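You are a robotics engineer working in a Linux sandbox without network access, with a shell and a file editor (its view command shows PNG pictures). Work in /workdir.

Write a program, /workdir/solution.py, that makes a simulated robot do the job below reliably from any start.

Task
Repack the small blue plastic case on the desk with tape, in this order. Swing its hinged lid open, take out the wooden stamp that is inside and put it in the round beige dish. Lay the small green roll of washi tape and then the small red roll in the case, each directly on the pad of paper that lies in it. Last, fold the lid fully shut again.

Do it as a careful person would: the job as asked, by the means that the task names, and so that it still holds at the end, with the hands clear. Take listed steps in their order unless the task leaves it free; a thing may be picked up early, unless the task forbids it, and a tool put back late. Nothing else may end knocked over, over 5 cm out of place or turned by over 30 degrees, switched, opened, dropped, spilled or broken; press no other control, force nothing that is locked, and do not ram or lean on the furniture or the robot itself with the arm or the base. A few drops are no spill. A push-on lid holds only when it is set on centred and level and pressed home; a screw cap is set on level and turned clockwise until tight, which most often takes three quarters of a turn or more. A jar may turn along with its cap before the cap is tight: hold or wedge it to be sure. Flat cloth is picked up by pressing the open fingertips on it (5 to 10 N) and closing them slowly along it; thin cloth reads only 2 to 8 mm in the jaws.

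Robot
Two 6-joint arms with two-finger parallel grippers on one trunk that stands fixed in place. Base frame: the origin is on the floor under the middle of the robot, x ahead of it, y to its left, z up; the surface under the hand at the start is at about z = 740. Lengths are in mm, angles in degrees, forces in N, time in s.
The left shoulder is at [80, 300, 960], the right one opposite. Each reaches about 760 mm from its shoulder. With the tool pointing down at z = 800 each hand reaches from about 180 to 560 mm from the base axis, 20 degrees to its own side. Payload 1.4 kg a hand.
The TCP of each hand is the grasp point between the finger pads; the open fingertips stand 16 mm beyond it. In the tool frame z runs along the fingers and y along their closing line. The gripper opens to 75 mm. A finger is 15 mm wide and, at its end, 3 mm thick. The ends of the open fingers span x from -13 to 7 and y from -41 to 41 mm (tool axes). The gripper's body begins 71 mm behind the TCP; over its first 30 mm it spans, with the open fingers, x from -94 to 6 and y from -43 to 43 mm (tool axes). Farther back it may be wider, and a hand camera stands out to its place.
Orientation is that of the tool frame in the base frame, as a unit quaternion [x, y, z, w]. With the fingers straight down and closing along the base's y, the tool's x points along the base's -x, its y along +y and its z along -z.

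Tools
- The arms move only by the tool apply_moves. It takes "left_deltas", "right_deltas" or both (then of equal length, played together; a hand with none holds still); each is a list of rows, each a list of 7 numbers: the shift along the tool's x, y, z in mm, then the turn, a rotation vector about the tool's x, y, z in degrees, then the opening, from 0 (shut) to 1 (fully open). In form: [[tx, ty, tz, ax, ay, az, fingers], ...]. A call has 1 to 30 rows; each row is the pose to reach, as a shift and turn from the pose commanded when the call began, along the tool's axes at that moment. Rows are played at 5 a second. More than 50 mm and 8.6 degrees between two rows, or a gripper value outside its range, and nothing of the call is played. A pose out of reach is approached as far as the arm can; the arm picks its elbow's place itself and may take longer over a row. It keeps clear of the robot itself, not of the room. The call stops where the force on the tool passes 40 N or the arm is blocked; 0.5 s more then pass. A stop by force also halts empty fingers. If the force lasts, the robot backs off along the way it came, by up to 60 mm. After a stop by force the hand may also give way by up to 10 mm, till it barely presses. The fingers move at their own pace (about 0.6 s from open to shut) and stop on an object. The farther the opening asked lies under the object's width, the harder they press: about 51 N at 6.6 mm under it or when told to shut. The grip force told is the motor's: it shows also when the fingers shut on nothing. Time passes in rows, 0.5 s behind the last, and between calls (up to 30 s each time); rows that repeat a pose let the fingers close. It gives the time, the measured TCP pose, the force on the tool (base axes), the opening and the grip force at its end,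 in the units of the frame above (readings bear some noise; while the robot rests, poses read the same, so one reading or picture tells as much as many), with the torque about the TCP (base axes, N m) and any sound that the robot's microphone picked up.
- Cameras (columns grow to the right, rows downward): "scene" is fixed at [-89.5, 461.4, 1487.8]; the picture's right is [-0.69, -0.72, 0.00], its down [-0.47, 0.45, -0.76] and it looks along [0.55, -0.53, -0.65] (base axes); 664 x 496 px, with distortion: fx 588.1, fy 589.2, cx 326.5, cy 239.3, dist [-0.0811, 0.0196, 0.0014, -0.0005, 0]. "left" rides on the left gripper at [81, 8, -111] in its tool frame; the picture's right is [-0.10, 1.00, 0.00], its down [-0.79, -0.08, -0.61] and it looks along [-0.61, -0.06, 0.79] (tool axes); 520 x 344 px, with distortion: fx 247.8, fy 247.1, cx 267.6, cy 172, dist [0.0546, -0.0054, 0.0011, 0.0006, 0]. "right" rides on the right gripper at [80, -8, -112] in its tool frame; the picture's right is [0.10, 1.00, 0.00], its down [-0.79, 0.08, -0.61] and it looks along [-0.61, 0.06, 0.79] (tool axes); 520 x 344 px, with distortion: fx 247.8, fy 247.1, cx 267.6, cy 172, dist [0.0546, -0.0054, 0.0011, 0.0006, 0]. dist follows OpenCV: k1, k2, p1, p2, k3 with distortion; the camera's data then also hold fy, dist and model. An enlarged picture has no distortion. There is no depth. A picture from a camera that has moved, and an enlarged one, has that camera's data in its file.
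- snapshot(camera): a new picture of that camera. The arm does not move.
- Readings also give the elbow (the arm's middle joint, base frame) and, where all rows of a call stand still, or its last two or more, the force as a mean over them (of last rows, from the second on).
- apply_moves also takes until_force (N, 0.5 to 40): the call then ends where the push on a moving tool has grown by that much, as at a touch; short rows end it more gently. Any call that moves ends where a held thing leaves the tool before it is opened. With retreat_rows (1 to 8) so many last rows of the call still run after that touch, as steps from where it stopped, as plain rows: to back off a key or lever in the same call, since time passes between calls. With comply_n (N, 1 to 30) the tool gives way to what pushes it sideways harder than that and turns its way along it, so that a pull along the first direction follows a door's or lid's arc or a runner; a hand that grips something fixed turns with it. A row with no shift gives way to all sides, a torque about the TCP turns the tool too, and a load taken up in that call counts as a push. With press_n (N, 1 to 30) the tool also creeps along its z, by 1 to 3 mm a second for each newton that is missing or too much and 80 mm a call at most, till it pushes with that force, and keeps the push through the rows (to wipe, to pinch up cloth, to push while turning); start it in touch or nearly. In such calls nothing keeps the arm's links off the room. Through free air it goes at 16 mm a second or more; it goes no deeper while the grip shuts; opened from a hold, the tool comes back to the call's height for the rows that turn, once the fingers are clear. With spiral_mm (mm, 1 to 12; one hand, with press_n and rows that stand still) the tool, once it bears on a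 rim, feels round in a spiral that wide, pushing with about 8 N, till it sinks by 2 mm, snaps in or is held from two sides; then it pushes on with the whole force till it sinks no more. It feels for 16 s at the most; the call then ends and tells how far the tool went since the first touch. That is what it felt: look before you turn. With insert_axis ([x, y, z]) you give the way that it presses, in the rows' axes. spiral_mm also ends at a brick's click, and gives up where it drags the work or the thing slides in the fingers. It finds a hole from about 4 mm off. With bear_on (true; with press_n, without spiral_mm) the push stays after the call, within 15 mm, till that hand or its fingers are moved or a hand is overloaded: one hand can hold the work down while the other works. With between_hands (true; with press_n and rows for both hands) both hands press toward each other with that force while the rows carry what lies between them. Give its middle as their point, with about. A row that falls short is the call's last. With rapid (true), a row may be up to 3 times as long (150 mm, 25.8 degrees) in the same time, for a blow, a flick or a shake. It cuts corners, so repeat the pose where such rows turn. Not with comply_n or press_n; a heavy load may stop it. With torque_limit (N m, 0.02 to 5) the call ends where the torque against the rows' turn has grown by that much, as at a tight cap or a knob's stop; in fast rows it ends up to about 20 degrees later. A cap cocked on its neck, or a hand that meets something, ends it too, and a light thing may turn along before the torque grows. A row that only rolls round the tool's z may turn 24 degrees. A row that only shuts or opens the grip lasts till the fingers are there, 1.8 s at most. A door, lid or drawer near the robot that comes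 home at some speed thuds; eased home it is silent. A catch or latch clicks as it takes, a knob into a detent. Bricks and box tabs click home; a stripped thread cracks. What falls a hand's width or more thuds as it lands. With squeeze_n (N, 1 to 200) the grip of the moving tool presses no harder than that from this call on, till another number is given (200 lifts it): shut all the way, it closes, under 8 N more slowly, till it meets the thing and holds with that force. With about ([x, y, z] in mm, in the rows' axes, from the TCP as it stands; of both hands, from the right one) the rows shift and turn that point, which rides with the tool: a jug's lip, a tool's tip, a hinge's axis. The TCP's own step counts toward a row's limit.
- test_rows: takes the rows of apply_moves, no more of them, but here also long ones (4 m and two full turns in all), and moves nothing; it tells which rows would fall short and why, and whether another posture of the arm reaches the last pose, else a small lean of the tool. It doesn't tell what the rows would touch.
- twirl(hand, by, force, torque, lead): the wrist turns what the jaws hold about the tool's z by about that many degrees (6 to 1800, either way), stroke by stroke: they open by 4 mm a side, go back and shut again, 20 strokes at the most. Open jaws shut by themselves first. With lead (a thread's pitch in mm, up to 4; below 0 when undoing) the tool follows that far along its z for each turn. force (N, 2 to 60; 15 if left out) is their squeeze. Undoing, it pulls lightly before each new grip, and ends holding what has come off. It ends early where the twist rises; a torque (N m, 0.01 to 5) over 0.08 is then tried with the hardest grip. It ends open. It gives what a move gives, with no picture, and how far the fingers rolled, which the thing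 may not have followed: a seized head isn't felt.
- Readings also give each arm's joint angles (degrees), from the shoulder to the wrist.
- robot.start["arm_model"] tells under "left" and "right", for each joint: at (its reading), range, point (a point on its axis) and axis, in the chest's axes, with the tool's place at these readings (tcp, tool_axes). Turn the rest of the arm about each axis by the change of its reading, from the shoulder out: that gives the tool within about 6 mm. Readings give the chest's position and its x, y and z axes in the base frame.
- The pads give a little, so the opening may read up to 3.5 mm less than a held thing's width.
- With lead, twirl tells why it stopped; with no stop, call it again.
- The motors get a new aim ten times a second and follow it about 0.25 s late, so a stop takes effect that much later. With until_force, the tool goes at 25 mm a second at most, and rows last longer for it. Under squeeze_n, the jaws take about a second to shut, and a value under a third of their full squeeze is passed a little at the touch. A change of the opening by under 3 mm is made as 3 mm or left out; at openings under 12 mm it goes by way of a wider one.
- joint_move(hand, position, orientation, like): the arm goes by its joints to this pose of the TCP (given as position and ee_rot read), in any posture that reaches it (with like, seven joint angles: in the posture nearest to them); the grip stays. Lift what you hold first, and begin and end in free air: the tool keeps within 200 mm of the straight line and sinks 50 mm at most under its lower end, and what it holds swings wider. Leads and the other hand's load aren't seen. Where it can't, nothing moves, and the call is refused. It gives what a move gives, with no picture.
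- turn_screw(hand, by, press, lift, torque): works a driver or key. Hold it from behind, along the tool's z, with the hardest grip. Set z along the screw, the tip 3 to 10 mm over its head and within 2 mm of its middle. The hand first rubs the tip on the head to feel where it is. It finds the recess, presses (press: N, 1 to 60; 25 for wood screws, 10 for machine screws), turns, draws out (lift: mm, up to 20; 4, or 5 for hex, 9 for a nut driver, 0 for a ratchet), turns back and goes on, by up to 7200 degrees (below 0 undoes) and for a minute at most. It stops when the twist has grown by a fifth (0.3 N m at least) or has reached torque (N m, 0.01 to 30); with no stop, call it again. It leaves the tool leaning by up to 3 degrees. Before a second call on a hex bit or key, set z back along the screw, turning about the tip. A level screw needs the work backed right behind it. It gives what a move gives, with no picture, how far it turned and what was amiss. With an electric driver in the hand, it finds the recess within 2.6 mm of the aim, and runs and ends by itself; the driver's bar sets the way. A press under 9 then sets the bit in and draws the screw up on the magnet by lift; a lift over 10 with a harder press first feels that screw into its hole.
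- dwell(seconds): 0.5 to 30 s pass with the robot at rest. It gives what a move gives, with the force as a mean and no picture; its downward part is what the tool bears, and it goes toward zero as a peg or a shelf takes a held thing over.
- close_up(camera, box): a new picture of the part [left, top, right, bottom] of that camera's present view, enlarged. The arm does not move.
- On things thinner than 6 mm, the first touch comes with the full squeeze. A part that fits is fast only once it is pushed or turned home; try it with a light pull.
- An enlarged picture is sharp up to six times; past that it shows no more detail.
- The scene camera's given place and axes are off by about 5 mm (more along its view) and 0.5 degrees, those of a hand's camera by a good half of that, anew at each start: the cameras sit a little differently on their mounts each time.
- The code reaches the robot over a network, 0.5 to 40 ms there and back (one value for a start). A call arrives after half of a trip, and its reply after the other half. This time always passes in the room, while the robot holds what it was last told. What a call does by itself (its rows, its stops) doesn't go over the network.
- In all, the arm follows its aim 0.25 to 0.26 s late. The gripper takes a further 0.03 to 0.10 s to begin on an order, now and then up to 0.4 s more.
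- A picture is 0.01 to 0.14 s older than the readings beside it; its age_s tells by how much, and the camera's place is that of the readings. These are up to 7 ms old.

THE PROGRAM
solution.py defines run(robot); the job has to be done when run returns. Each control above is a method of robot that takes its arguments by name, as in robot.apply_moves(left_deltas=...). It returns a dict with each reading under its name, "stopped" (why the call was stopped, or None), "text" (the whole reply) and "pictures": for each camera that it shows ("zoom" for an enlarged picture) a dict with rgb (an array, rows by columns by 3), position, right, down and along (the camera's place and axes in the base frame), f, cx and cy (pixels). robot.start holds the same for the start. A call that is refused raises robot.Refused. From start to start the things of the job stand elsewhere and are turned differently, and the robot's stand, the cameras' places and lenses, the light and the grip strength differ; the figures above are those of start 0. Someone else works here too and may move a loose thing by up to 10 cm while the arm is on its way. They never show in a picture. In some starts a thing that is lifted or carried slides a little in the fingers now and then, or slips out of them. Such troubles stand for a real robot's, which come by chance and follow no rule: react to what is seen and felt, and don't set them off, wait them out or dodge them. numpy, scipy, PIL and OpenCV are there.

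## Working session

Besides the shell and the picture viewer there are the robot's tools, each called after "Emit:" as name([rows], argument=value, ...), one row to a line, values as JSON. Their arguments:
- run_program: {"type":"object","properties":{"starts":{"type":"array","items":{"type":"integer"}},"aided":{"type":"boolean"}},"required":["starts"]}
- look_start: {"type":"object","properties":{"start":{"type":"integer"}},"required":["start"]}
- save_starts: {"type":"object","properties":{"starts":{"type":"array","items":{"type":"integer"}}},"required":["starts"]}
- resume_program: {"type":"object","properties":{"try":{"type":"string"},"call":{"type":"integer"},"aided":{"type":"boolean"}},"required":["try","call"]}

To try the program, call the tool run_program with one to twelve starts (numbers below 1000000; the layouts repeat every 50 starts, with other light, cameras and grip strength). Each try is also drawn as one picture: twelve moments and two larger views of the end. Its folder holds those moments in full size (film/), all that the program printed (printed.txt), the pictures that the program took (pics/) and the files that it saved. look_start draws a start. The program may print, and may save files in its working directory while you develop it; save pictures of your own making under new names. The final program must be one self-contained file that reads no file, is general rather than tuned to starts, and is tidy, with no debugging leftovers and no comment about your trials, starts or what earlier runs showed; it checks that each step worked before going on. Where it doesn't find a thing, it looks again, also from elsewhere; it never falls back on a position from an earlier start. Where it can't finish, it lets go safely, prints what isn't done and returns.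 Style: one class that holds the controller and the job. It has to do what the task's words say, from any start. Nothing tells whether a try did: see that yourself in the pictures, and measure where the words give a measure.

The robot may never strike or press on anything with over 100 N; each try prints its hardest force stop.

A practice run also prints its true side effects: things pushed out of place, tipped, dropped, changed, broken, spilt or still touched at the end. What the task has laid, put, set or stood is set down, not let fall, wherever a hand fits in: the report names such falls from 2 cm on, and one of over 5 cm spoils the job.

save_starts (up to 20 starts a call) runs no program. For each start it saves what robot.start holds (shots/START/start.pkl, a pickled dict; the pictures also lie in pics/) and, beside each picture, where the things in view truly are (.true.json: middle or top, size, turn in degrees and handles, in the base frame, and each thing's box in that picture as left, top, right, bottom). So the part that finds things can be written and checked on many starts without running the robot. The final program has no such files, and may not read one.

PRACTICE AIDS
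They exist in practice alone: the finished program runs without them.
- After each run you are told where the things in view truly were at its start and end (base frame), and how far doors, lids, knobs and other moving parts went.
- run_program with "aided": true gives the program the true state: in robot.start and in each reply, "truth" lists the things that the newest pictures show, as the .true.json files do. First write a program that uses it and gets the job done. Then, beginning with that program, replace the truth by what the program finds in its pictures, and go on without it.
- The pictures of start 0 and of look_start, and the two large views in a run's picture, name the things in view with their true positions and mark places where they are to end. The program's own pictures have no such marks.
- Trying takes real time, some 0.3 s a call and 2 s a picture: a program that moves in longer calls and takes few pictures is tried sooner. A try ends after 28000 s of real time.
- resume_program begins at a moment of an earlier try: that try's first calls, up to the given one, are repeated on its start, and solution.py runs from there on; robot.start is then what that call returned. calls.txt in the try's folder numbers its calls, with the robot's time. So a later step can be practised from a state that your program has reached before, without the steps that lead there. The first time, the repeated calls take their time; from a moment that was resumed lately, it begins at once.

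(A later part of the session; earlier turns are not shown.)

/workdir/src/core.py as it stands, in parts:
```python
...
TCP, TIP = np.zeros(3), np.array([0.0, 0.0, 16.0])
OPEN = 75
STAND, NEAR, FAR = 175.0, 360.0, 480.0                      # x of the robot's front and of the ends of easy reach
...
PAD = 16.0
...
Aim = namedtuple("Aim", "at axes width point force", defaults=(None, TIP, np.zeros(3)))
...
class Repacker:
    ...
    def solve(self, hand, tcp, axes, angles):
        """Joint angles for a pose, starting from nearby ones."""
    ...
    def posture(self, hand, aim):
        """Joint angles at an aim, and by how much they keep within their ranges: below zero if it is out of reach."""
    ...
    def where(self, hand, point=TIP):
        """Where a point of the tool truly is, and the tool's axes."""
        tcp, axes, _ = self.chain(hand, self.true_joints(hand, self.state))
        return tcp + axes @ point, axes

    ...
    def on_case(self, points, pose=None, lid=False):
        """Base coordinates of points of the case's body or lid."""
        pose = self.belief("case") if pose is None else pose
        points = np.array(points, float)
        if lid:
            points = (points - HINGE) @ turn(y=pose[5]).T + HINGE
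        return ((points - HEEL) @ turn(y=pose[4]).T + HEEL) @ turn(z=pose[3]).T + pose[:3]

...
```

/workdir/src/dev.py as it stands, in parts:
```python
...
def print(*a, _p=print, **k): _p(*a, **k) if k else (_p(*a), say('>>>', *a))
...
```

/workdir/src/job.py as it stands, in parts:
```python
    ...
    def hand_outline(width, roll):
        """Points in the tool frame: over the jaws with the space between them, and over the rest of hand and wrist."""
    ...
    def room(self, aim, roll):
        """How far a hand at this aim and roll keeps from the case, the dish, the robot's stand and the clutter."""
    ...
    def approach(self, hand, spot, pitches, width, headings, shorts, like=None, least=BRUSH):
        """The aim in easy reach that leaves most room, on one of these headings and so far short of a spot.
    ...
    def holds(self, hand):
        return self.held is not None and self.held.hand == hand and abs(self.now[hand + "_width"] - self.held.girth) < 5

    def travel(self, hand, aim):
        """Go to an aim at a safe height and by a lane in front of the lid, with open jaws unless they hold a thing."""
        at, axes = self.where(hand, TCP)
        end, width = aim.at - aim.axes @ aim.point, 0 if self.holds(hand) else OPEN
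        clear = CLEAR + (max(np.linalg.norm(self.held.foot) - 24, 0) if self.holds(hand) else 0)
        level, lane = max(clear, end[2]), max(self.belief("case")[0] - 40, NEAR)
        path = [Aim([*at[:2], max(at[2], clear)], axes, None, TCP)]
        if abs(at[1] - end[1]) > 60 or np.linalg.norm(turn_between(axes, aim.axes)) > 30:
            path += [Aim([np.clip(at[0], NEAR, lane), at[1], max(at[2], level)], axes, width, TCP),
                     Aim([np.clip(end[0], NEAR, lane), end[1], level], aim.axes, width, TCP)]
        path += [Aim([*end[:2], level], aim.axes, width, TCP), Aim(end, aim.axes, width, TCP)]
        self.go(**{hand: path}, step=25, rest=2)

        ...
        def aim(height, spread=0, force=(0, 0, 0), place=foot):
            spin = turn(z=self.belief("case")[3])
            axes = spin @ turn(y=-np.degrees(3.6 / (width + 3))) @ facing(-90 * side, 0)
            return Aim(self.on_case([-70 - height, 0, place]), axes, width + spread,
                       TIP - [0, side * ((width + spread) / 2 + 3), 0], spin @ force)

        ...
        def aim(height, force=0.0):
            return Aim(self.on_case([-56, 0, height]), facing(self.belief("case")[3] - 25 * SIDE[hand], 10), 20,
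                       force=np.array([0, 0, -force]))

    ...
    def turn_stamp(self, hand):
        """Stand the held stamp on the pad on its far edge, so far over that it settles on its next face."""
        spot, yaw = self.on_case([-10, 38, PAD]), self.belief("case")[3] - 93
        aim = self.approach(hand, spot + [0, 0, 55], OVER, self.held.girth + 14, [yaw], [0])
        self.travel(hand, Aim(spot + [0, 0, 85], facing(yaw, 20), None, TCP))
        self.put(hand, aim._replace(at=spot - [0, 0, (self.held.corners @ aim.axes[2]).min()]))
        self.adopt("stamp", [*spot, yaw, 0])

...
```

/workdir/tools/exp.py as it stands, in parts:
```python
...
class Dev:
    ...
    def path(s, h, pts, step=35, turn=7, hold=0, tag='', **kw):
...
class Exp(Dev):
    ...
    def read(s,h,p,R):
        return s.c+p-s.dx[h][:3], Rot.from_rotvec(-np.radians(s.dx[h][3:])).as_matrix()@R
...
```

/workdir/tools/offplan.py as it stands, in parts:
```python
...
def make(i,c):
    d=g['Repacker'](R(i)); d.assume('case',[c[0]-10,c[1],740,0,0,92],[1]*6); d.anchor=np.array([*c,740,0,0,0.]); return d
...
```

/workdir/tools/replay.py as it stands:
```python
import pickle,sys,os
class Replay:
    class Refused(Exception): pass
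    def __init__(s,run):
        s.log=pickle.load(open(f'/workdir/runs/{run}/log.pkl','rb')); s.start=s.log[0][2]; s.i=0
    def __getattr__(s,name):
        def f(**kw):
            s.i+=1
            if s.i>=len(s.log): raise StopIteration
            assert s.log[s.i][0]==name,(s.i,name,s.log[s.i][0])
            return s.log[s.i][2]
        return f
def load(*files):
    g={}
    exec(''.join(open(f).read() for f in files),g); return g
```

```bash
cd /workdir && sed -n 420,830p src/core.py; cat src/tail.py; cat tools/mk.sh tools/mkfinal.sh
```

```text
        """Robust Gauss-Newton fit against a Gaussian prior; also gives the information gained."""
        miss = residual(value)
        slopes = np.array([(residual(value + 0.01 * unit) - miss) / 0.01 for unit in np.eye(len(value))]).T
        begin = value
        for _ in range(rounds):
            weights = 1 / (1 + ((miss + slopes @ (value - begin)) / scale) ** 2) / sigma ** 2
            gained = slopes.T @ (slopes * weights[:, None])
            pull = information @ (prior - begin) - slopes.T @ (weights * miss)
            value = begin + np.linalg.solve(information + gained, pull)
        return value, gained

    # ------------------------------------------------------------------------------------------------------ the cameras

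    @staticmethod
    def told_place(picture):
        """A camera's position and axes as the robot tells them."""
        axes = Rotation.from_matrix(np.array([picture["right"], picture["down"], picture["along"]]).T).as_matrix()
        return np.array(picture["position"], float), axes

    def camera(self, name, picture, state):
        """Lens, position and axes of a camera, with the errors that the state holds."""
        errors = state[self.slots[name]]
        if name == "scene":
            origin, axes = self.told_place(picture)
            return picture, origin + errors[:3], turn(*errors[3:]) @ axes
        tcp, spin, _ = self.chain(name, self.true_joints(name, state))
        origin, axes = self.mount[name]
        return picture, tcp + spin @ (origin + errors[6:9]), spin @ turn(*errors[9:]) @ axes

    @staticmethod
    def project(camera, points):
        lens, origin, axes = camera
        local = (points - origin) @ axes
        x, y = local[:, :2].T / np.maximum(local[:, 2], 5)
        k1, k2, p1, p2 = lens.get("dist", np.zeros(5))[:4]
        r = np.minimum(x * x + y * y, 3)
        gain = 1 + k1 * r + k2 * r * r
        return np.c_[lens["f"] * (x * gain + 2 * p1 * x * y + p2 * (r + 2 * x * x)) + lens["cx"],
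                     lens.get("fy", lens["f"]) * (y * gain + p1 * (r + 2 * y * y) + 2 * p2 * x * y) + lens["cy"]]

    def region(self, camera, corners):
        """The pixels that a convex solid covers."""
        inside = np.zeros(camera[0]["rgb"].shape[:2], np.uint8)
        if (corners.mean(0) - camera[1]) @ camera[2][:, 2] > 10:
            outline = self.project(camera, corners).clip(-2000, 2000).astype(np.int32)
            cv2.fillConvexPoly(inside, cv2.convexHull(outline), 1)
        return inside > 0

    def find_mount(self, hand):
        """Place the hand's camera in the tool frame by the outline of the open fingertips."""
        picture = self.robot.start["pictures"][hand]
        tcp, spin, _ = self.chain(hand, self.joints[hand])
        origin, axes = self.told_place(picture)
        origin, axes = spin.T @ (origin - tcp), spin.T @ axes
        dark = -gaussian_filter(picture["rgb"].max(2) / 255, 0.7)
        points, along, sense = [], [], []
        for side in (1, -1):
            rim = np.array([[6.3, 5.2, 0], [5.9, 2.7, 16], [5.9, 0, 16], [-5.3, 0, 16], [-22.3, 0, -4]])
            rim[:, 1] = side * (rim[:, 1] + self.now[hand + "_width"] / 2)
            for i, count in enumerate((8, 2, 5, 10)):
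                for part in np.linspace(0.15, 0.85, count) if count > 2 else (0.35, 0.65):
                    points.append(rim[i] + (rim[i + 1] - rim[i]) * part)
                    along.append(rim[i + 1] - rim[i])
                    sense.append(-side)
        points, along, shift = np.array(points), np.array(along), np.zeros(3)

        def shown(offset, spots=points):
            return self.project((picture, origin + offset, axes), spots)

        def residual(offset):
            return ((shown(offset) - found) * normals).sum(1)[good]

        for reach in (16, 12, 8, 4, 2):
            tangent = shown(shift, points + 0.01 * along) - shown(shift)
            normals = tangent[:, ::-1] * [1, -1] * (np.array(sense) / np.linalg.norm(tangent, axis=1))[:, None]
            found, good = self.find_edges(dark, shown(shift), normals, reach, 0.08)
            shift, _ = self.regress(residual, shift, np.zeros(3), np.eye(3) * (reach / 16) ** 2, reach / 4, 1.0, 6)
        self.mount[hand], self.told_mount[hand] = (origin + shift, axes), origin

    def snap(self, name):
        """A new picture. An arm's errors are the less certain the farther it has moved since its last one."""
        picture = self.robot.snapshot(camera=name)["pictures"][name]
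        if name != "scene":
            origin, axes = self.told_place(picture)
            spin = axes @ self.mount[name][1].T
            self.joints[name] = self.solve(name, origin - spin @ self.told_mount[name], spin, self.joints[name])
            travel = np.abs(self.joints[name] - self.seen_at.get(name, self.joints[name]))
            self.doubt(name, 0.08 + 0.008 * travel + 0.002 * travel.max())
            self.seen_at[name] = self.joints[name].copy()
        return picture

    @staticmethod
    def colours(picture):
        """Maps in which each thing's edges stand out and masks of its colour, taking the desk for white."""
        image = gaussian_filter(picture["rgb"].astype(np.float32), (0.7, 0.7, 0))
        top, low = image.max(2), image.min(2)
        pale = (top > 0.7 * np.percentile(top, 90)) & (top - low < 0.25 * top) & (top < 252)
        image /= np.median(image[pale] if pale.sum() > 200 else image.reshape(-1, 3), 0) + 1e-3
        r, g, b = np.moveaxis(image, 2, 0)
        hue, rich, value = np.moveaxis(cv2.cvtColor(image, cv2.COLOR_RGB2HSV), 2, 0)
        masks = {name: (np.abs((hue - middle + 180) % 360 - 180) < span) & (rich > least) & (rich <= most)
                 & (value > 0.22) for name, (middle, span, least, most) in HUES.items()}
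        masks["bare"] = (rich < 0.14) & (value > 0.62)
        maps = {"case": b - r, "red": r - g, "green": g - (r + b) / 2, "dish": r - b, "stamp": r - b,
                "light": (r + g + b) / 3, "hue": hue, "hand": ((rich < 0.3) & (value < 0.52)).astype(np.float32),
                "bulk": gaussian_filter(binary_fill_holes(masks["case"]).astype(np.float32), 1)}
        return maps, masks

    def view(self, name, picture):
        """A camera and the colour masks of its picture, less what only looks alike and what is in the jaws."""
        camera, masks = self.camera(name, picture, self.state), self.colours(picture)[1]
        if "case" in self.known:
            pad = masks["green"] & self.region(camera, self.on_case(BODY))
            masks["green"], masks["bare"] = masks["green"] & ~pad, masks["bare"] | pad
        if "dish" in self.known and "stamp" in self.handled:
            masks["stamp"] &= ~self.region(camera, self.belief("dish")[:3] + 1.1 * SHAPES["dish"])
        if self.held and self.holds(self.held.hand):
            at, axes = self.where(self.held.hand, TCP)
            free = ~self.region(camera, at + 1.3 * self.held.corners @ axes.T)
            masks = {key: mask & free for key, mask in masks.items()}
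        return camera, masks

    def patch(self, camera, corners):
        """The pixels of the last picture that show a convex patch and aren't hidden by the hand."""
        inside = self.region(self.camera(camera, self.picture, self.state), corners)
        return inside & (self.colours(self.picture)[0]["hand"] == 0)

    # -------------------------------------------------------------------------------------------- finding by the colour

    @staticmethod
    def glare(camera, body):
        """The faces of the case's body that are seen at so flat an angle that they may mirror the desk."""
        for face in FACES:
            normal, ray = body[face].mean(0) - body.mean(0), camera[1] - body[face].mean(0)
            if 0 < normal @ ray < 0.36 * np.linalg.norm(normal) * np.linalg.norm(ray):
                yield face

    def agreement(self, name, view, state):
        """How well a thing's outline at this state covers its colour in a view: about 1 at best."""
        rim, solid, hollow, glossy, rubber = range(1, 6)
        camera, masks = view
        parts, pose = self.solids(name, state)[:2], state[self.slots[name]]
        if (np.vstack(parts).mean(0) - camera[1]) @ camera[2][:, 2] < 30:
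            return 0.0
        hulls = [cv2.convexHull(self.project(camera, part).clip(-2000, 2000).astype(np.float32))[:, 0]
                 for part in parts]
        corners = np.vstack(hulls)
        area = max(map(cv2.contourArea, hulls if name == "case" else [cv2.convexHull(corners)])) + 1
        band = int(2 + 0.12 * np.sqrt(area))
        low = np.maximum(corners.min(0) - band, 0).astype(int)
        high = np.minimum(corners.max(0) + band + 1, masks[name].shape[::-1]).astype(int)
        if (high <= low).any():
            return 0.0

        zones, window = np.zeros((high - low)[::-1], np.uint8), np.s_[low[1]:high[1], low[0]:high[0]]
        hulls = [np.round((hull - low) * 8).astype(np.int32) for hull in hulls]
        cv2.polylines(zones, hulls, True, rim, 2 * band, shift=3)
        for hull in hulls:
            cv2.fillConvexPoly(zones, hull, solid, shift=3)
        patches = [(CORE + pose[:3], hollow)] if name in ROLLS else []
        if name == "stamp":
            wood, sole = (part.mean(0) for part in parts)
            patches = [(parts[0], solid), (parts[1], rubber)][::1 if (sole - wood) @ (camera[1] - sole) > 0 else -1]
        elif name == "case":
            patches = [(parts[1][face], glossy) for face in self.glare(camera, parts[1])]
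            patches += [(self.on_case(MOUTH, pose), hollow)] if pose[5] > 45 else []
        for patch, zone in patches:
            patch = np.round((self.project(camera, patch).clip(-2000, 2000) - low) * 8).astype(np.int32)
            cv2.fillConvexPoly(zones, cv2.convexHull(patch), zone, shift=3)

        own, bare, blue, red = (np.bincount(zones[masks[key][window]], minlength=6)
                                for key in (name, "bare", "case", "sole"))
        every = np.bincount(zones.ravel(), minlength=6)
        right, wrong = own[solid] + own[glossy] + red[rubber], bare[solid] + own[rubber]
        hidden = max(area - right - wrong - every[hollow], 0)
        cover = (right - own[rim] - 0.5 * wrong) / (right + wrong + 0.5 * hidden + 1)
        return cover * min(1.0, 2.5 * (bare[rim] + blue[rim]) / (every[rim] + 1)) if cover > 0 else cover

    def spots(self, name, view, level):
        """Where the larger patches of a thing's colour lie on the open desk, were they at this height."""
        (lens, origin, axes), masks = view
        joined = cv2.morphologyEx(masks[name].astype(np.uint8), cv2.MORPH_CLOSE, np.ones((5, 5), np.uint8))
        _, _, stats, middles = cv2.connectedComponentsWithStats(joined)
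        size, found = np.ptp(BODY if name == "case" else SHAPES[name], axis=0).prod() ** (2 / 3), []
        near, far = (240, 700) if self.anchor is None else self.anchor[0] + [-150, 180]
        for area, (u, v) in zip(stats[1:, cv2.CC_STAT_AREA], middles[1:]):
            ray = axes @ [(u - lens["cx"]) / lens["f"], (v - lens["cy"]) / lens["f"], 1]
            depth = (level - origin[2]) / min(ray[2], -1e-3)
            spot = origin + ray * depth
            if near < spot[0] < far and abs(spot[1]) < 560 and 0.1 < area * (depth / lens["f"]) ** 2 / size < 6:
                found.append((area, spot))
        return [spot for _, spot in sorted(found, key=lambda pair: -pair[0])[:4]]

    def polish(self, name, views, pose):
        """Shift and turn a pose by ever smaller steps till it agrees best with the views."""
        steps = np.diag({"case": [24, 24, 0, 12, 0, 0], "stamp": [10, 10, 0, 24, 0]}.get(name, [12, 12, 0, 0]))
        state = self.state.copy()

        def worth(trial):
            state[self.slots[name]] = trial
            each = [self.agreement(name, view, state) for view in views]
            return sum(max(part, 0.2 * part) for part in each), max(each)

        best = worth(pose)
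        for scale in (1, 0.5, 0.25, 0.12):
            shifts = [sign * scale * step for step in steps if step.any() for sign in (1, -1)]
            for _ in range(6):
                gain, shift = max(((worth(pose + shift), shift) for shift in shifts), key=lambda pair: pair[0])
                if gain <= best:
                    break
                best, pose = gain, pose + shift
        return *best, pose

    def search(self, name, views):
        """The pose in which a thing agrees best with the views, and its agreement with the best of them."""
        guesses = [self.belief(name)] if name in self.known else []
        for rest in self.rests(name):
            state = self.state.copy()
            state[self.slots[name]] = rest
            middle = np.vstack(self.solids(name, state)[:2]).mean(0)
            guesses += [rest + np.pad((spot - middle)[:2], (0, len(rest) - 2))
                        for view in views for spot in self.spots(name, view, middle[2])]
        found, most = (None, 0.0), -np.inf
        for index, guess in enumerate(guesses):
            total, best, pose = self.polish(name, views, guess)
            total -= 0.05 * (index > 0)
            if total > most and (name == "case" or abs(self.ground(name, pose) - pose[2]) < 8):
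                found, most = (pose, best), total
        return found

    def spy(self, name):
        """Find a thing roughly with all the cameras as they stand."""
        pose, score = self.search(name, [self.view(camera, self.snap(camera)) for camera in ("scene", *HANDS)])
        if score > 0.35:
            self.adopt(name, pose)
        return score > 0.35

    # ----------------------------------------------------------------------------------------- measuring by the outline

    @staticmethod
    def find_edges(image, pixels, normals, reach, contrast):
        """Along each normal, the place where the image falls most steeply, and whether it falls enough."""
        steps = np.arange(-reach - 2, reach + 2.1, 0.5)
        line = pixels[:, None] + normals[:, None] * steps[None, :, None]
        values = map_coordinates(image, [line[..., 1], line[..., 0]], order=1, mode="nearest")
        fall, steps = values[:, :-4] - values[:, 4:], steps[2:-2]
        best = np.argmax(fall * np.exp(-0.5 * (steps / reach) ** 2), 1).clip(1, len(steps) - 2)
        a, b, c = (fall[np.arange(len(best)), best + i] for i in (-1, 0, 1))
        found = pixels + normals * (steps[best] + 0.25 * np.clip((a - c) / (a - 2 * b + c - 1e-9), -2, 2))[:, None]
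        inside = (found > 3).all(1) & (found < np.array(image.shape[::-1]) - 4).all(1)
        return found, (b > contrast) & inside

    def silhouette(self, camera, solid, covers):
        """Points on the outline of a convex solid, as mixes of its corners, with their pixels and normals.

        Left out are those that lie deeper than its margin within one of the covering solids.
        """
        lens, origin, axes = camera

        def flat(points):
            local = (points - origin) @ axes
            return (lens["f"] * local[:, :2] / np.maximum(local[:, 2:], 5)).astype(np.float32)

        if ((solid - origin) @ axes[:, 2]).min() < 10:
            return np.zeros((0, len(solid))), np.zeros((0, 2)), np.zeros((0, 2))
        corners, unit = flat(solid), np.eye(len(solid))
        ring = cv2.convexHull(corners, returnPoints=False).ravel()
        mix, along, owed = [], [], 0.0
        for i, j in zip(ring, np.roll(ring, -1)):
            length = min(600.0, np.linalg.norm(corners[i] - corners[j]))
            count, owed = divmod(owed + length / 4, 1)
            for part in (np.arange(count) + 0.5) / max(count, 1):
                if length < 20 or min(part, 1 - part) * length > 3:
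                    mix.append(unit[i] * (1 - part) + unit[j] * part)
                    along.append(solid[j] - solid[i])
        mix, along = np.reshape(mix, (-1, len(solid))), np.reshape(along, (-1, 3))
        pixels, spots = self.project(camera, mix @ solid), flat(mix @ solid)
        tangent = self.project(camera, mix @ solid + 0.01 * along) - pixels
        normals = tangent[:, ::-1] * [1, -1] / (np.linalg.norm(tangent, axis=1)[:, None] + 1e-12)
        free = (pixels > 0).all(1) & (pixels < lens["rgb"].shape[1::-1]).all(1)
        for cover, margin in covers:
            hull = cv2.convexHull(flat(cover))
            for i in np.flatnonzero(free):
                free[i] = cv2.pointPolygonTest(hull, spots[i].tolist(), True) < margin
        return mix[free], pixels[free], normals[free]

    def match(self, name, picture, maps, thing, state, reach):
        """Pair outline points of a thing with edges within reach in the picture."""
        camera, solids = self.camera(name, picture, state), self.solids(thing, state)
        image, whole = maps["bulk" if thing == "case" and reach > 10 else thing], slice(None)
        outlines = [(0, whole, [], 1)]
        if thing == "case":
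            lid, body, tab, label = solids
            outlines = [(0, whole, [(body, 1), (tab, -1)], 1), (1, whole, [(lid, -1.5), (tab, -1)], 1)]
            outlines += [(1, face, [], -1) for face in self.glare(camera, body)]
            front = np.cross(label[1] - label[0], label[2] - label[0])
            if reach <= 6 and front @ (camera[1] - label[0]) > 30 * np.linalg.norm(front):
                outlines.append((3, whole, [], -1))
        own, case = (np.linalg.norm(state[self.slots[key]][:3] - camera[1]) for key in (thing, "case"))
        pairs = []
        for part, corners, covers, sign in outlines:
            mix, pixels, normals = self.silhouette(camera, solids[part][corners], covers)
            if len(mix):
                found, good = self.find_edges(sign * image, pixels, normals, reach, 0.06)
                hand, light, blue = (map_coordinates(maps[key], (found + 3 * normals).T[::-1], order=1, mode="nearest")
                                     for key in ("hand", "light", "case"))
                good &= hand < 0.3 if thing == "stamp" else light > (0.3 if thing in ROLLS else 0.45)
                if thing not in ("case", "stamp") and case < own + 50:
                    good &= blue < 0.15
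                pairs.append((part, mix[good] @ np.eye(len(solids[part]))[corners], found[good], normals[good]))
        return pairs

    def track(self, name, picture, maps, thing, guess, widest):
        """Fit a thing's outline to a picture's edges, at first to those this wide off, and with it the arm's errors.

        Gives the fit's merit, the number of outline points that lie on an edge, the new state and its covariance.
        """
        state = self.state.copy()
        state[self.slots[thing]] = guess
        used = np.r_[self.slots[name], self.slots[thing]]
        prior = self.cover[np.ix_(used, used)]
        information = np.linalg.inv(prior)

        def residual(values):
            trial = state.copy()
            trial[used] = values
            camera, solids = self.camera(name, picture, trial), self.solids(thing, trial)
            return np.concatenate([((self.project(camera, mix @ solids[part]) - found) * normals).sum(1)
                                   for part, mix, found, normals in pairs])

        for reach in REACHES[REACHES.index(widest):]:
            pairs = self.match(name, picture, maps, thing, state, reach)
            if sum(len(pair[1]) for pair in pairs) < 8:
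                return -np.inf, 0, self.state, self.cover
            state[used], gained = self.regress(residual, state[used], self.state[used], information,
                                               reach / 4, 1.5 + reach / 4, 5)
        hits, change = np.exp(-0.5 * residual(state[used]) ** 2).sum(), state[used] - self.state[used]
        gain = self.cover[:, used] @ information
        cover = self.cover - gain @ (prior - np.linalg.inv(information + gained)) @ gain.T
        return hits - 0.5 * change @ information @ change, hits, self.state + gain @ change, (cover + cover.T) / 2

    def fits(self, camera, name, pose):
        """Fits of a thing to the last picture: from where it is believed to be, and afresh from about this pose."""
        maps, before = self.colours(self.picture)[0], (self.state.copy(), self.cover.copy(), set(self.known))
        widths, fits = (26, 14, 6) if name == "case" else (14, 6), []
        if name in self.known:
            self.doubt(name, [1.0, 1.0, 0, 0.5])
            fits += [self.track(camera, self.picture, maps, name, *start)
                     for start in product((self.belief(name), pose), widths)]
        self.adopt(name, pose)
        starts = [(pose, widest) for widest in widths]
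        if name == "case":
            starts += [(pose + sign * 12 * unit, 26) for unit in np.eye(6)[:2] for sign in (1, -1)]
        for start in starts:
            merit, *rest = self.track(camera, self.picture, maps, name, *start)
            fits.append((merit - 6 - 0.05 * abs(merit), *rest))
        self.state, self.cover, self.known = before
        return fits

    def see(self, camera, name):
        """Measure a thing in a new picture, wherever it shows in it. False if it doesn't show well."""
        def agreement():
            return self.agreement(name, self.view(camera, self.picture), self.state)

        self.picture = self.snap(camera)
        pose, score = self.search(name, [self.view(camera, self.picture)])
        if pose is None or score < 0.3 and name != "case":
            return False
        if name == "stamp" and (np.abs(pose - self.belief(name))[3:] > [45, 0.5]).any():
            self.known.discard(name)
        before, fits = (self.state.copy(), self.cover.copy()), self.fits(camera, name, pose)
        if name == "case" and not self.lid_is_up():
            # A lid that is down is either caught or ajar: fit the other of the two as well.
            pose[5] = self.state[self.slots[name][5]] = AJAR if pose[5] < AJAR / 2 else 0
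            fits += [(merit - 3, *rest) for merit, *rest in self.fits(camera, name, pose)]
        _, hits, self.state, self.cover = max(fits, key=lambda fit: fit[0])
        if hits >= (60 if name == "case" else 12) * (1 if agreement() > 0.4 else 2):
            self.known.add(name)
            return True
        self.state, self.cover = before
        return name != "case" and name in self.known and agreement() > 0.6

    def see_in_case(self, camera, name):
        """Find a roll on the pad in the last picture, by its coloured top round a pale core."""
        camera, colour = self.camera(camera, self.picture, self.state), self.colours(self.picture)[0][name]
        spots = self.on_case(block(np.arange(-46, 47, 2), np.arange(-56, 57, 2), (PAD,)))
        ring = np.array([turn(z=angle)[:, 0] for angle in range(0, 360, 15)])
        far = ring[ring @ (spots.mean(0) - camera[1]) > 0]

        def sample(points):
            pixels = self.project(camera, (spots[:, None] + points).reshape(-1, 3))
            return map_coordinates(colour, pixels.T[::-1], order=1).reshape(len(spots), -1)

        top = sample(20.5 * ring + [0, 0, 15])
        core = sample(np.vstack([15.7 * ring + [0, 0, 15], 15 * far + [0, 0, 12]]))
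        contrast = np.percentile(top, 20, axis=1) - np.percentile(np.abs(core), 80, axis=1)
        self.known.discard(name)
        if contrast.max() > 0.05:
            self.assume(name, [*spots[np.argmax(contrast)], 0], [2, 2, 0, 0])
        return name in self.known


def run(robot):
    Repacker(robot).run()
#!/bin/bash
cd /workdir; cat src/core.py src/job.py src/dev.py > solution.py; python -c "import solution"
#!/bin/bash
cd /workdir; cat src/core.py src/job.py src/tail.py > solution.py; python -c "import solution"
```

```bash
cd /workdir && ls; ls runs | tail -20; cat src/dev.py; cat src/faults2.py; cat tools/offplan.py; cat tools/sh.sh tools/seg.sh tools/drop.sh
```

```text
__pycache__
keep
pics
runs
shots
solution.py
src
start0
tools
view
056_start84
056_start88
057_start80
057_start81
057_start84
057_start88
058_start82
058_start83
059_start82
059_start83
060_start54
060_start82
061_start80
061_start81
061_start84
061_start88
062_start80
062_start81
062_start82
062_start84

import copy as _cp, pickle as _pk, os as _os, traceback as _tb
np.set_printoptions(precision=1, suppress=True, linewidth=220)
class Spy:
    def __init__(s, robot): s.r = robot; s.start = robot.start; s.Refused = getattr(robot, 'Refused', Exception); s.log = [('start', {}, robot.start)]; s.n = 0; s.truth = robot.start.get('truth', [])
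    def __getattr__(s, name):
        f = getattr(s.r, name)
        def g(**kw):
            s.n += 1; rep = f(**kw); s.log.append((name, kw, rep))
            return rep
        return g
PEEK = False
def FITS(s): return ' '.join(s.merits)
def say(*a): print(*a, file=open('out.txt', 'a'))
TRUE = dict(case='project case', dish='sorting dish', green='washi tape', red='washi tape', stamp='rubber stamp')
class Dev(Repacker):
    def __init__(s, robot): s.pairs = []; s.events = []; s.depth = 0; super().__init__(Spy(robot))
    def true(s, name):
        for _, _, rep in s.robot.log[::-1]:
            L = [t for t in rep.get('truth', []) if t['name'].endswith(name)]
            if L: return L
        return []
    def truth(s, name):
        b = s.belief(name)
        if name == 'case':
            t = s.true('case lid')
            if not t: return ''
            t = t[0]; return f"dpiv {s.on_case(HINGE) - t['pivot']} dtab {s.on_case([-76, 0, 58], lid=True) - t['handles'][0]} lid {t['now']}"
        T = sorted(s.true(TRUE[name]), key=lambda t: np.linalg.norm(b[:2] - t['centre'][:2]))
        return f"d {b[:3] - [*T[0]['centre'][:2], T[0]['foot_top_z'][0]]} yaw {T[0]['yaw']} tilt {T[0]['tilt']}" if T else ''
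    def play(s, rows, **o):
        ok = super().play(rows, **o); r = s.now
        extra = [l for l in r['text'].split('\n') if not l.split(':')[0].startswith(('left', 'right', 'chest', 't', 'stops so')) or l.startswith('the ')]
        for h in rows[0]:
            g = '' if s.goal[h] is None else s.where(h, np.zeros(3))[0] - s.chain(h, s.goal[h])[0]
            defl = np.linalg.norm(s.chain(h, s.sent[h])[0] - s.chain(h, s.joints[h])[0])
            say(f"  #{s.robot.n} {r['t']} {h[0]} tcp", s.where(h, TCP)[0], 'err', g, f'defl {defl:.0f} F', r[h + '_force'], 'w', r[h + '_width'], r[h + '_grip_force'], *([] if ok else ['STOP']), *['!!' + e for e in extra])
        return ok
    def snap(s, name): s.picture = super().snap(name); return s.picture
    def track(s, *a): r = super().track(*a); s.merits.append(f'{r[0]:.0f}/{r[1]:.0f}'); return r
    def search(s, *a): s.found = super().search(*a); return s.found
    def see(s, cam, name):
        s.merits = []; ok = super().see(cam, name); p = s.picture; sc = 1.5
        im = cv2.resize(p['rgb'][:, :, ::-1], None, fx=sc, fy=sc, interpolation=cv2.INTER_CUBIC); c = s.camera(cam, p, s.state)
        for so in s.solids(name, s.state):
            for a in s.silhouette(c, so, [])[1]: cv2.circle(im, tuple(((a + .5) * sc).astype(int)), 1, (255, 0, 255), -1)
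        for q in s.match(cam, p, s.colours(p)[0], name, s.state, 2):
            for a in q[2]: cv2.circle(im, tuple(((a + .5) * sc).astype(int)), 1, (0, 255, 255), -1)
        cv2.imwrite(f'v{s.robot.n:03d}_{cam}_{name}.jpg', im)
        say(f'#{s.robot.n} see {cam[0]} {name}', 'ok' if ok else 'FAIL', f'{s.found[1]:.2f}>{s.agreement(name, s.view(cam, p), s.state):.2f} [{FITS(s)}]', s.belief(name), s.truth(name))
        return ok
    def spy(s, name):
        ok = super().spy(name); say(f'#{s.robot.n} spy {name}', 'ok' if ok else 'FAIL', f'{s.found[1]:.2f}', s.belief(name), s.truth(name)); return ok
    def see_in_case(s, cam, name):
        ok = super().see_in_case(cam, name); say(f'#{s.robot.n} in_case {name}', 'ok' if ok else 'FAIL', s.belief(name), 'off berth', s.belief(name)[:2] - s.place_on_pad(name)[:2], s.truth(name)); return ok
    def peek(s, tag):
        s.robot.snapshot(camera='scene'); s.robot.snapshot(camera='left') if not s.true_now('case lid') else None
        t = s.true('case lid')[0]; p = np.array(t['pivot']); v = np.array(t['handles'][0]) - p
        say(f"  PEEK {tag} piv {p} tilt+lid {np.degrees(np.arctan2(v[2], -v[0])):.0f} lid {t['now']}")
    def true_now(s, name): return [t for t in s.robot.log[-1][2].get('truth', []) if t['name'].endswith(name)]
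    def carry_case(s, stages):
        if not PEEK: return super().carry_case(stages)
        for st in stages: super().carry_case([st]); s.peek(np.array(st[0]))
    def save(s): _pk.dump(s.robot.log, open('log.pkl', 'wb')); _pk.dump(s.events, open('events.pkl', 'wb'))
def print(*a, _p=print, **k): _p(*a, **k) if k else (_p(*a), say('>>>', *a))
def _traced(name):
    def f(s, *a, **k):
        say('==', name, *[x for x in a if isinstance(x, (str, int, float))]); return getattr(Repacker, name)(s, *a, **k)
    return f
for _n in 'stand_case pry lay_case raise_lid lower_lid press_lid pick put turn_stamp stow withdraw sight shut_lid back_off'.split():
    if hasattr(Repacker, _n): setattr(Dev, _n, _traced(_n))
def _logged(name):
    inner = getattr(Dev, name)
    def f(s, *a, **k):
        if not s.depth: s.events.append((name, a, k, s.robot.n, _cp.deepcopy((s.joints, s.sent, s.width))))
        s.depth += 1
        try: return inner(s, *a, **k)
        finally: s.depth -= 1
    return f
for _n in 'see spy adopt doubt see_in_case'.split(): setattr(Dev, _n, _logged(_n))
def run(robot):
    d = Dev(robot)
    try: d.run()
    except Exception: say(_tb.format_exc()[-700:])
    finally: d.save()

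class Stop(BaseException): pass
class Faulty(Dev):
    used = False
    def pick(s, hand, name):
        super().pick(hand, name)
        if name == 'stamp' and not s.used:
            s.used = True
            rng = np.random.default_rng(int(abs(s.robot.start['left_position'][1] * 10 + s.robot.start['right_position'][0] * 1000)))
            off = [rng.uniform(-40, 10), 80 + rng.choice([-1, 1, 1]) * rng.uniform(3, 14), 100]
            say('INJECT', np.array(off))
            s.travel(hand, Aim(s.on_case(off), s.held.source.axes, None, TCP)); s.grip(hand, 60); s.grip(hand, 0)
    def stow(s, hand, name):
        if name != 'stamp': raise Stop()
        super().stow(hand, name)
def run(robot):
    d = Faulty(robot)
    try: d.run()
    except Stop: pass
    except Exception: say(_tb.format_exc()[-700:])
    finally: d.save()
import sys,pickle; sys.path.insert(0,'/workdir/tools')
from replay import load
import numpy as np
np.set_printoptions(precision=0,suppress=True,linewidth=200)
g=load('/workdir/src/core.py','/workdir/src/job.py')
class R:
    class Refused(Exception): pass
    def __init__(s,i): s.start=pickle.load(open(f'/workdir/shots/{i}/start.pkl','rb'))
def make(i,c):
    d=g['Repacker'](R(i)); d.assume('case',[c[0]-10,c[1],740,0,0,92],[1]*6); d.anchor=np.array([*c,740,0,0,0.]); return d
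def desc(d,h,f):
    try: a=f()
    except RuntimeError as e: return 'NONE'
    z=a.axes[:,2]; return f"h{np.degrees(np.arctan2(z[1],z[0])):4.0f} p{np.degrees(np.arccos(-z[2])):2.0f} r{d.room(a,d.posture(h,a)[0][5]):3.0f} m{d.posture(h,a)[1]:3.0f}"
if __name__=='__main__':
  for i,c,dish,rolls in pickle.load(open('/workdir/tools/layouts.pkl','rb')):
    d=make(i,c)
    out=[]
    d.assume('dish',[c[0]+dish[0][0],c[1]+dish[0][1],740,0],[1]*4)
    d.assume('stamp',[c[0]-10+41,c[1],756,0,0],[1]*5)
    out.append(desc(d,'left',lambda:d.grasp('left','stamp')))
    a=d.grasp('left','stamp'); d.held=g['Held'](0,0,a.axes.T@(d.belief('stamp')[:3]-a.at),0,a,42,9)
    out.append(desc(d,'left',lambda:d.berth('left','stamp')))
    for r,n in zip(rolls,('green','red')):
        d.assume(n,[c[0]+r[0],c[1]+r[1],740,0],[1]*4)
        out.append(desc(d,'right',lambda:d.grasp('right',n)))
        d.held=g['Held'](0,0,g['facing'](0,42).T@[5,0,-18.],0,a,42,9)
        out.append(desc(d,'right',lambda:d.berth('right',n)))
    print(i,c,' | '.join(out))
#!/bin/bash
# short view of a run's out.txt
for r in "$@"; do for d in /workdir/runs/$r*; do echo "### $(basename $d)"; grep -v "^  #" $d/out.txt | sed -E 's/ \[[-0-9inf\/ ]*\/[-0-9inf\/ ]*\]//; s/ +/ /g; s/\[ /[/g; s/\. / /g; s/\.\]/]/g' | cut -c1-170; grep "!!\|STOP" $d/out.txt | sed -E 's/ +/ /g'| cut -c1-250; done; done
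#!/bin/bash
# seg.sh RUN FROM_PATTERN N [width]
sed -n "/$2/,\$p" /workdir/runs/$1/out.txt | sed -E 's/ \[[-0-9inf\/ ]*\/[-0-9inf\/ ]*\]//; s/ +/ /g; s/\[ /[/g; s/\. / /g; s/\.\]/]/g; s/ \]/]/g' | cut -c1-${4:-150} | head -$3
#!/bin/bash
# drop.sh RUN N : stamp events after the fall
for d in /workdir/runs/$1*; do echo "## $(basename $d)"; sed -n '/INJECT\|held thing/,$p' $d/out.txt | grep -E "INJECT|see l stamp|spy stamp|>>>|turn_st|Error" | sed -E 's/ \[[-0-9inf\/ ]*\/[-0-9inf\/ ]*\]//; s/ +/ /g; s/\[ /[/g; s/\. / /g; s/\.\]/]/g; s/ \]/]/g; s/Trying to put the stamp in the dish//; s/see l stamp //; s/([0-9])\.[0-9]( |\])/\1\2/g' | cut -c1-110 | head -${2:-14}; done
```

```bash
cd /workdir && grep -n "#9[0-9] \|#10[0-9] \|#11[0-5] " runs/062_start84/out.txt | sed -E 's/ \[[-0-9inf\/ ]*\/[-0-9inf\/ ]*\]//; s/ +/ /g' | cut -c1-190; cat > /tmp/lid.py <<'E'
import pickle,sys,numpy as np
from scipy.spatial.transform import Rotation
np.set_printoptions(precision=0,suppress=True,linewidth=200)
L=pickle.load(open(f'/workdir/runs/{sys.argv[1]}/log.pkl','rb'))
last=None
for i,(n,kw,r) in enumerate(L):
    t=[t for t in r.get('truth',[]) if t['name'].endswith('case lid')]
    if t:
        v=t[0]['now']
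        if v!=last: print(i,n,v,t[0]['pivot'])
        last=v
E
python /tmp/lid.py 062_start84
```

```text
103: #90 184.5 l tcp [528.4 244.3 833.2] err [-2.1 -0.4 -2.1] defl 3 F [-2.0, -0.5, 0.8] w 75.0 0.0
104:#91 see l dish ok 0.87>0.86 [544.3 241.5 739.9 0. ] d [ 14.3 -10.5 -0.1] yaw -7.0 tilt 0
108: #92 186.0 l tcp [529.2 246. 837.9] err [-1.1 0.1 -2.1] defl 9 F [0.8, -0.1, -3.0] w 75.0 0.1
109: #93 187.1 r tcp [ 398.7 -206.6 929.4] err [-0.5 -0.8 0.3] defl 6 F [-0.3, -0.3, -2.1] w 75.0 0.0
112: #94 189.4 l tcp [503.6 241.7 834.2] err [-0.7 0.2 -0.8] defl 5 F [-0.8, 0.1, 0.8] w 75.0 0.0
113:#95 see l dish ok 0.92>0.91 [544.1 241.1 739.9 0. ] d [ 14.1 -10.9 -0.1] yaw -7.0 tilt 0
116: #96 193.7 l tcp [403.6 89.8 890.1] err [-0.7 0.4 -0.5] defl 3 F [-4.1, 2.5, -0.8] w 75.0 0.1
117:#97 see l case ok 0.98>0.99 [461.4 60.1 740.1 -2.6 -0. 90.9] dpiv [ 8.4 -12.1 0.1] dtab [ 9.6 -12.3 0. ] lid 90.5
118:#98 see l stamp ok 0.89>0.88 [465.8 76.2 756. 80.8 3. ] d [ 8.8 -10.8 0. ] yaw 173.0 tilt 180
119: #99 200.6 l tcp [469.1 96.9 843.8] err [0.1 0.2 0.2] defl 3 F [-5.4, -0.3, -1.1] w 75.0 0.0
120: #100 202.3 l tcp [466.7 89.1 806. ] err [-1. 1. -1.] defl 6 F [-1.9, 0.3, 1.0] w 66.0 0.1
121: #101 203.7 l tcp [476.7 80.3 802.5] err [10.3 0.1 10.4] defl 20 F [0.1, 0.7, 3.7] w 66.0 0.0
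124: #102 205.6 l tcp [478.1 81.2 840.3] err [1.4 0.9 0.3] defl 7 F [4.0, -0.9, -0.6] w 66.0 0.0
125: #103 206.7 r tcp [ 399.6 -206.2 931.6] err [-0. -0.1 0.8] defl 5 F [-0.7, 0.1, -1.1] w 75.0 0.1
128: #104 213.0 l tcp [504.3 240.4 834. ] err [ 0.1 -0.3 -1. ] defl 6 F [0.4, -0.2, 1.5] w 75.0 0.0
129:#105 see l dish ok 0.92>0.92 [544.2 241. 739.9 0. ] d [ 14.2 -11. -0.1] yaw -7.0 tilt 0
132: #106 217.3 l tcp [402.9 90.2 889.5] err [-1.1 0.8 -1.2] defl 3 F [-4.4, 2.0, -0.3] w 75.0 0.1
133:#107 see l case ok 0.94>0.78 [461.5 59.5 740.1 -3.3 -0. 91. ] dpiv [ 7.4 -7.6 0.1] dtab [-84.9 -2.8 36.1] lid 130.5
134:#108 see l stamp ok 0.89>0.86 [465.8 75.8 756.1 80.3 3. ] d [ 7.8 -7.2 0.1] yaw 171.0 tilt 180
135: #109 224.1 l tcp [468.5 95.5 843.4] err [-0.8 -0.8 -0.3] defl 3 F [-5.4, 0.2, 0.9] w 75.0 0.1
136: #110 225.8 l tcp [467.3 88.3 807.1] err [-0.5 0.6 0.1] defl 7 F [0.0, 0.6, 1.5] w 66.2 0.0
137: #111 227.2 l tcp [466. 80.5 792. ] err [-0.5 0.7 -0. ] defl 7 F [-0.2, 0.4, 1.8] w 66.2 0.1
138: #112 228.5 l tcp [466. 80.1 780.2] err [-0.5 0.3 0.1] defl 7 F [0.4, 0.2, 2.2] w 66.2 0.1
139: #113 231.2 l tcp [463.5 80. 776.9] err [-2.9 0.3 -3.1] defl 4 F [-3.2, 0.6, 0.5] w 49.5 15.4
141: #114 233.7 l tcp [453.2 98.2 838.9] err [-0.5 0.1 -2.2] defl 9 F [1.3, 0.4, -1.7] w 49.5 14.9
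143: #115 235.6 l tcp [453.5 97.6 803.5] err [-0.2 -0.5 -0.9] defl 2 F [1.3, 0.1, 1.1] w 49.5 15.4
0 start -0.0 [532.0, 70.0, 797.0]
45 apply_moves 0.2 [414.0, 69.0, 738.0]
46 apply_moves 2.6 [414.0, 69.0, 738.0]
47 apply_moves 3.1 [414.0, 69.0, 738.0]
48 apply_moves 2.6 [414.0, 69.0, 738.0]
66 apply_moves 7.5 [519.0, 69.0, 797.0]
67 apply_moves 15.1 [525.0, 69.0, 797.0]
68 apply_moves 105.7 [525.0, 69.0, 797.0]
69 apply_moves 90.1 [525.0, 69.0, 797.0]
85 apply_moves 90.5 [525.0, 69.0, 797.0]
99 apply_moves 91.2 [525.0, 69.0, 797.0]
101 apply_moves 91.6 [526.0, 63.0, 797.0]
102 apply_moves 91.9 [526.0, 63.0, 797.0]
104 apply_moves 130.5 [526.0, 63.0, 797.0]
```

```bash
cd /workdir && cat > /tmp/sweep.py <<'E'
import pickle,sys,numpy as np
sys.path.insert(0,'/workdir/tools')
from replay import load
from scipy.spatial.transform import Rotation
np.set_printoptions(precision=0,suppress=True,linewidth=200)
g=load('/workdir/src/core.py','/workdir/src/job.py')
L=pickle.load(open(f'/workdir/runs/{sys.argv[1]}/log.pkl','rb'))
n=int(sys.argv[2]); hand=sys.argv[3]
class R:
    start=L[0][2]
d=g['Repacker'](R)
print(L[n][0], len(L[n][1][hand+'_deltas']))
prev=L[n-1][2]
p0=np.array(prev[hand+'_position']); R0=Rotation.from_quat(prev[hand+'_ee_rot']).as_matrix()
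piv=[t for _,_,r in L[:n] for t in r.get('truth',[]) if t['name'].endswith('case lid')][-1]
print(piv['pivot'],piv['now'])
ang=np.array(prev[hand+'_joint angles'])[g['JOINTS']]
for row in L[n][1][hand+'_deltas']:
    p=p0+R0@row[:3]; A=R0@g['turn'](*row[3:6])
    ang=d.solve(hand,p,A,ang)
    jaws,others=d.hand_outline(75,ang[5])
    P=np.vstack([jaws,others])@A.T+p-np.array(piv['pivot'])
    m=(np.abs(P[:,1])<85)&(P[:,2]<155)
    z=A[:,2]
    print(p,f'h{np.degrees(np.arctan2(z[1],z[0])):.0f} p{np.degrees(np.arccos(-z[2])):.0f}',ang, P[m][np.argmax(P[m][:,0])] if m.any() else None, np.vstack([jaws,others])[m][np.argmax(P[m][:,0])] if m.any() else None)
E
python /tmp/sweep.py 062_start84 104 left; python /tmp/sweep.py 062_start84 103 right | head -3; ls runs/062_start84 runs/062_start84/film
```

```text
apply_moves 28
[526.0, 63.0, 797.0] 91.9
[472.  96. 832.] h-99 p42 [ 16.  44.  81.  48.  48. -77.] [22. 63. 76.] [  0.  70. -58.]
[451.  94. 833.] h-99 p42 [ 18.  39.  89.  44.  49. -76.] [ 0. 61. 77.] [  0.  70. -58.]
[432.  94. 833.] h-99 p42 [ 18.  35.  96.  41.  49. -75.] [-18.  61.  77.] [  0.  70. -58.]
[414.  95. 833.] h-99 p41 [ 19.  32. 102.  38.  49. -74.] [-37.  61.  77.] [  0.  70. -58.]
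[415. 107. 833.] h-94 p40 [ 18.  30. 105.  34.  51. -68.] [-37.  14. 132.] [-86.  70. -58.]
[415. 116. 832.] h-90 p39 [ 18.  28. 107.  31.  53. -62.] [-33.  28. 130.] [-86.  70. -58.]
[414. 125. 832.] h-85 p37 [ 17.  26. 110.  28.  56. -56.] [-30.  44. 128.] [-86.  70. -58.]
[414. 134. 832.] h-80 p36 [ 16.  25. 112.  26.  58. -51.] [-27.  59. 126.] [-86.  70. -58.]
[414. 144. 832.] h-76 p34 [ 16.  23. 114.  24.  61. -45.] [-25.  75. 124.] [-86.  70. -58.]
[413. 153. 832.] h-71 p33 [ 15.  22. 115.  23.  63. -40.] [-39.  82. 124.] [-86.  52. -58.]
[413. 162. 832.] h-66 p31 [ 15.  21. 116.  22.  66. -35.] [-61.  81. 141.] [-94.  22. -71.]
[413. 172. 832.] h-61 p30 [ 14.  20. 117.  21.  69. -31.] [-75.  79. 142.] [-94.   0. -71.]
[412. 181. 832.] h-55 p28 [ 13.  20. 118.  21.  72. -26.] [-78.  82. 142.] [-94. -11. -71.]
[411. 190. 832.] h-49 p26 [ 13.  19. 118.  21.  75. -21.] [-80.  85. 142.] [-94. -22. -71.]
[409. 200. 832.] h-44 p24 [ 12.  19. 118.  22.  78. -17.] [-85.  84. 125.] [-86. -35. -58.]
[409. 209. 833.] h-37 p23 [ 12.  19. 118.  23.  81. -13.] [-86.  79. 126.] [-86. -52. -58.]
[412. 218. 835.] h-29 p21 [ 11.  19. 117.  24.  83.  -8.] [-82.  73. 127.] [-86. -70. -58.]
[413. 227. 835.] h-22 p20 [ 10.  19. 116.  25.  86.  -4.] [-72.  84. 124.] [-86. -70. -58.]
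[411. 236. 831.] h-13 p18 [ 10.  20. 116.  26.  89.   0.] None None
[410. 246. 830.] h-3 p16 [  9.  21. 115.  28.  92.   5.] None None
[409. 255. 830.] h8 p15 [  8.  22. 114.  30.  94.   9.] None None
[430. 255. 829.] h7 p15 [  8.  26. 108.  32.  94.   8.] None None
[450. 255. 829.] h6 p15 [  7.  29. 102.  33.  93.   7.] None None
[471. 255. 828.] h5 p15 [ 7. 33. 96. 36. 93.  7.] None None
[491. 256. 827.] h4 p15 [ 6. 38. 89. 38. 93.  7.] None None
[489. 256. 819.] h5 p15 [ 6. 38. 90. 37. 93.  7.] None None
[489. 256. 819.] h5 p15 [ 6. 38. 90. 37. 93.  7.] None None
[489. 256. 819.] h5 p15 [ 6. 38. 90. 37. 93.  7.] None None
apply_moves 3
[526.0, 63.0, 797.0] 91.9
[ 402. -191.  934.] h-1 p14 [18. 16. 96. 54. 95. 17.] None None
runs/062_start84:
calls.txt
events.pkl
film
film.png
log.pkl
out.txt
pics
printed.txt
solution.py
v014_left_case.jpg
v016_left_case.jpg
v018_right_case.jpg
v020_right_case.jpg
v022_left_case.jpg
v023_right_case.jpg
v030_left_case.jpg
v031_right_case.jpg
v034_left_case.jpg
v036_left_case.jpg
v049_left_case.jpg
v052_left_case.jpg
v053_right_case.jpg
v060_left_case.jpg
v061_right_case.jpg
v064_left_case.jpg
v073_left_case.jpg
v076_left_dish.jpg
v078_left_case.jpg
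v079_left_stamp.jpg
v081_left_stamp.jpg
v083_left_stamp.jpg
v091_left_dish.jpg
v095_left_dish.jpg
v097_left_case.jpg
v098_left_stamp.jpg
v105_left_dish.jpg
v107_left_case.jpg
v108_left_stamp.jpg
v123_left_case.jpg
v124_left_stamp.jpg
v140_left_case.jpg
v141_left_stamp.jpg
v148_left_dish.jpg
v158_left_dish.jpg

runs/062_start84/film:
00_0s.png
01_1s.png
02_24s.png
03_44s.png
04_62s.png
05_93s.png
06_118s.png
07_154s.png
08_184s.png
09_217s.png
10_273s.png
11_315s.png
```

```bash
cd /workdir && python - <<'E'
p='src/job.py'; s=open(p).read()
s=s.replace('''        """Go to an aim at a safe height and by a lane in front of the lid, with open jaws unless they hold a thing."""
        at, axes = self.where(hand, TCP)
        end, width = aim.at - aim.axes @ aim.point, 0 if self.holds(hand) else OPEN
''','''        """Go to an aim at a safe height and by a lane in front of the lid. Empty jaws open once they are clear."""
        at, axes = self.where(hand, TCP)
        end, width = aim.at - aim.axes @ aim.point, 0 if self.holds(hand) else aim.width or OPEN
''')
s=s.replace('''            path += [Aim([np.clip(at[0], NEAR, lane), at[1], max(at[2], level)], axes, width, TCP),''','''            path += [Aim([np.clip(at[0], NEAR, lane), at[1], max(at[2], level)], axes, None, TCP),''')
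s=s.replace("self.on_case([-10, 38, PAD])","self.on_case([-10, 25, PAD])")
open(p,'w').write(s)
E
cat > /tmp/turnplan.py <<'E'
import sys,pickle; sys.path.insert(0,'/workdir/tools')
from offplan import *
seen=set()
for i,c,dish,rolls in pickle.load(open('/workdir/tools/layouts.pkl','rb')):
    k=tuple(np.round(c,-1))
    if k in seen: continue
    seen.add(k)
    d=make(i,c); out=[]
    for y in (38,30,25,18):
        spot=d.on_case([-10,y,16])
        for w in (44,64):
            def f(): return d.approach('left',spot+[0,0,55],g['OVER'],w,[-93],[0])
            try: a=f(); z=a.axes[:,2]; out.append(f"y{y} w{w} p{-np.degrees(np.arctan2(z[1],-z[2])):.0f} r{d.room(a,d.posture('left',a)[0][5]):.0f} m{d.posture('left',a)[1]:.0f}")
            except RuntimeError: out.append('NONE')
    print(i,c,' | '.join(out))
E
python /tmp/turnplan.py
```

```text
0 [410, 20] y38 w44 p-15 r27 m18 | y38 w64 p-15 r18 m18 | y30 w44 p-15 r27 m17 | y30 w64 p-15 r18 m17 | y25 w44 p-15 r27 m16 | y25 w64 p-15 r18 m16 | y18 w44 p-15 r27 m14 | y18 w64 p-15 r18 m14
1 [460, 20] y38 w44 p-15 r27 m9 | y38 w64 p-15 r18 m9 | y30 w44 p-15 r27 m7 | y30 w64 p-15 r18 m7 | y25 w44 p-15 r27 m5 | y25 w64 p-15 r18 m5 | y18 w44 p-15 r27 m2 | y18 w64 p-15 r18 m2
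4 [510, -30] y38 w44 p10 r29 m9 | y38 w64 p10 r19 m9 | y30 w44 p10 r29 m1 | y30 w64 p10 r19 m1 | NONE | NONE | NONE | NONE
5 [460, 70] y38 w44 p-15 r27 m20 | y38 w64 p-15 r18 m20 | y30 w44 p-15 r27 m18 | y30 w64 p-15 r18 m18 | y25 w44 p-15 r27 m17 | y25 w64 p-15 r18 m17 | y18 w44 p-15 r27 m16 | y18 w64 p-15 r18 m16
7 [460, -30] y38 w44 p-5 r29 m9 | y38 w64 p-5 r20 m9 | y30 w44 p-5 r29 m5 | y30 w64 p-5 r20 m5 | y25 w44 p-0 r30 m13 | y25 w64 p-0 r20 m13 | y18 w44 p-0 r30 m11 | y18 w64 p-0 r20 m11
19 [510, 20] y38 w44 p-5 r29 m4 | y38 w64 p-5 r20 m4 | y30 w44 p-0 r30 m11 | y30 w64 p-0 r20 m11 | y25 w44 p-0 r30 m8 | y25 w64 p-0 r20 m8 | y18 w44 p-0 r30 m1 | y18 w64 p-0 r20 m1
27 [510, 70] y38 w44 p-15 r27 m8 | y38 w64 p-15 r18 m8 | y30 w44 p-15 r27 m5 | y30 w64 p-15 r18 m5 | y25 w44 p-15 r27 m3 | y25 w64 p-15 r18 m3 | y18 w44 p-10 r28 m8 | y18 w64 p-10 r20 m8
```

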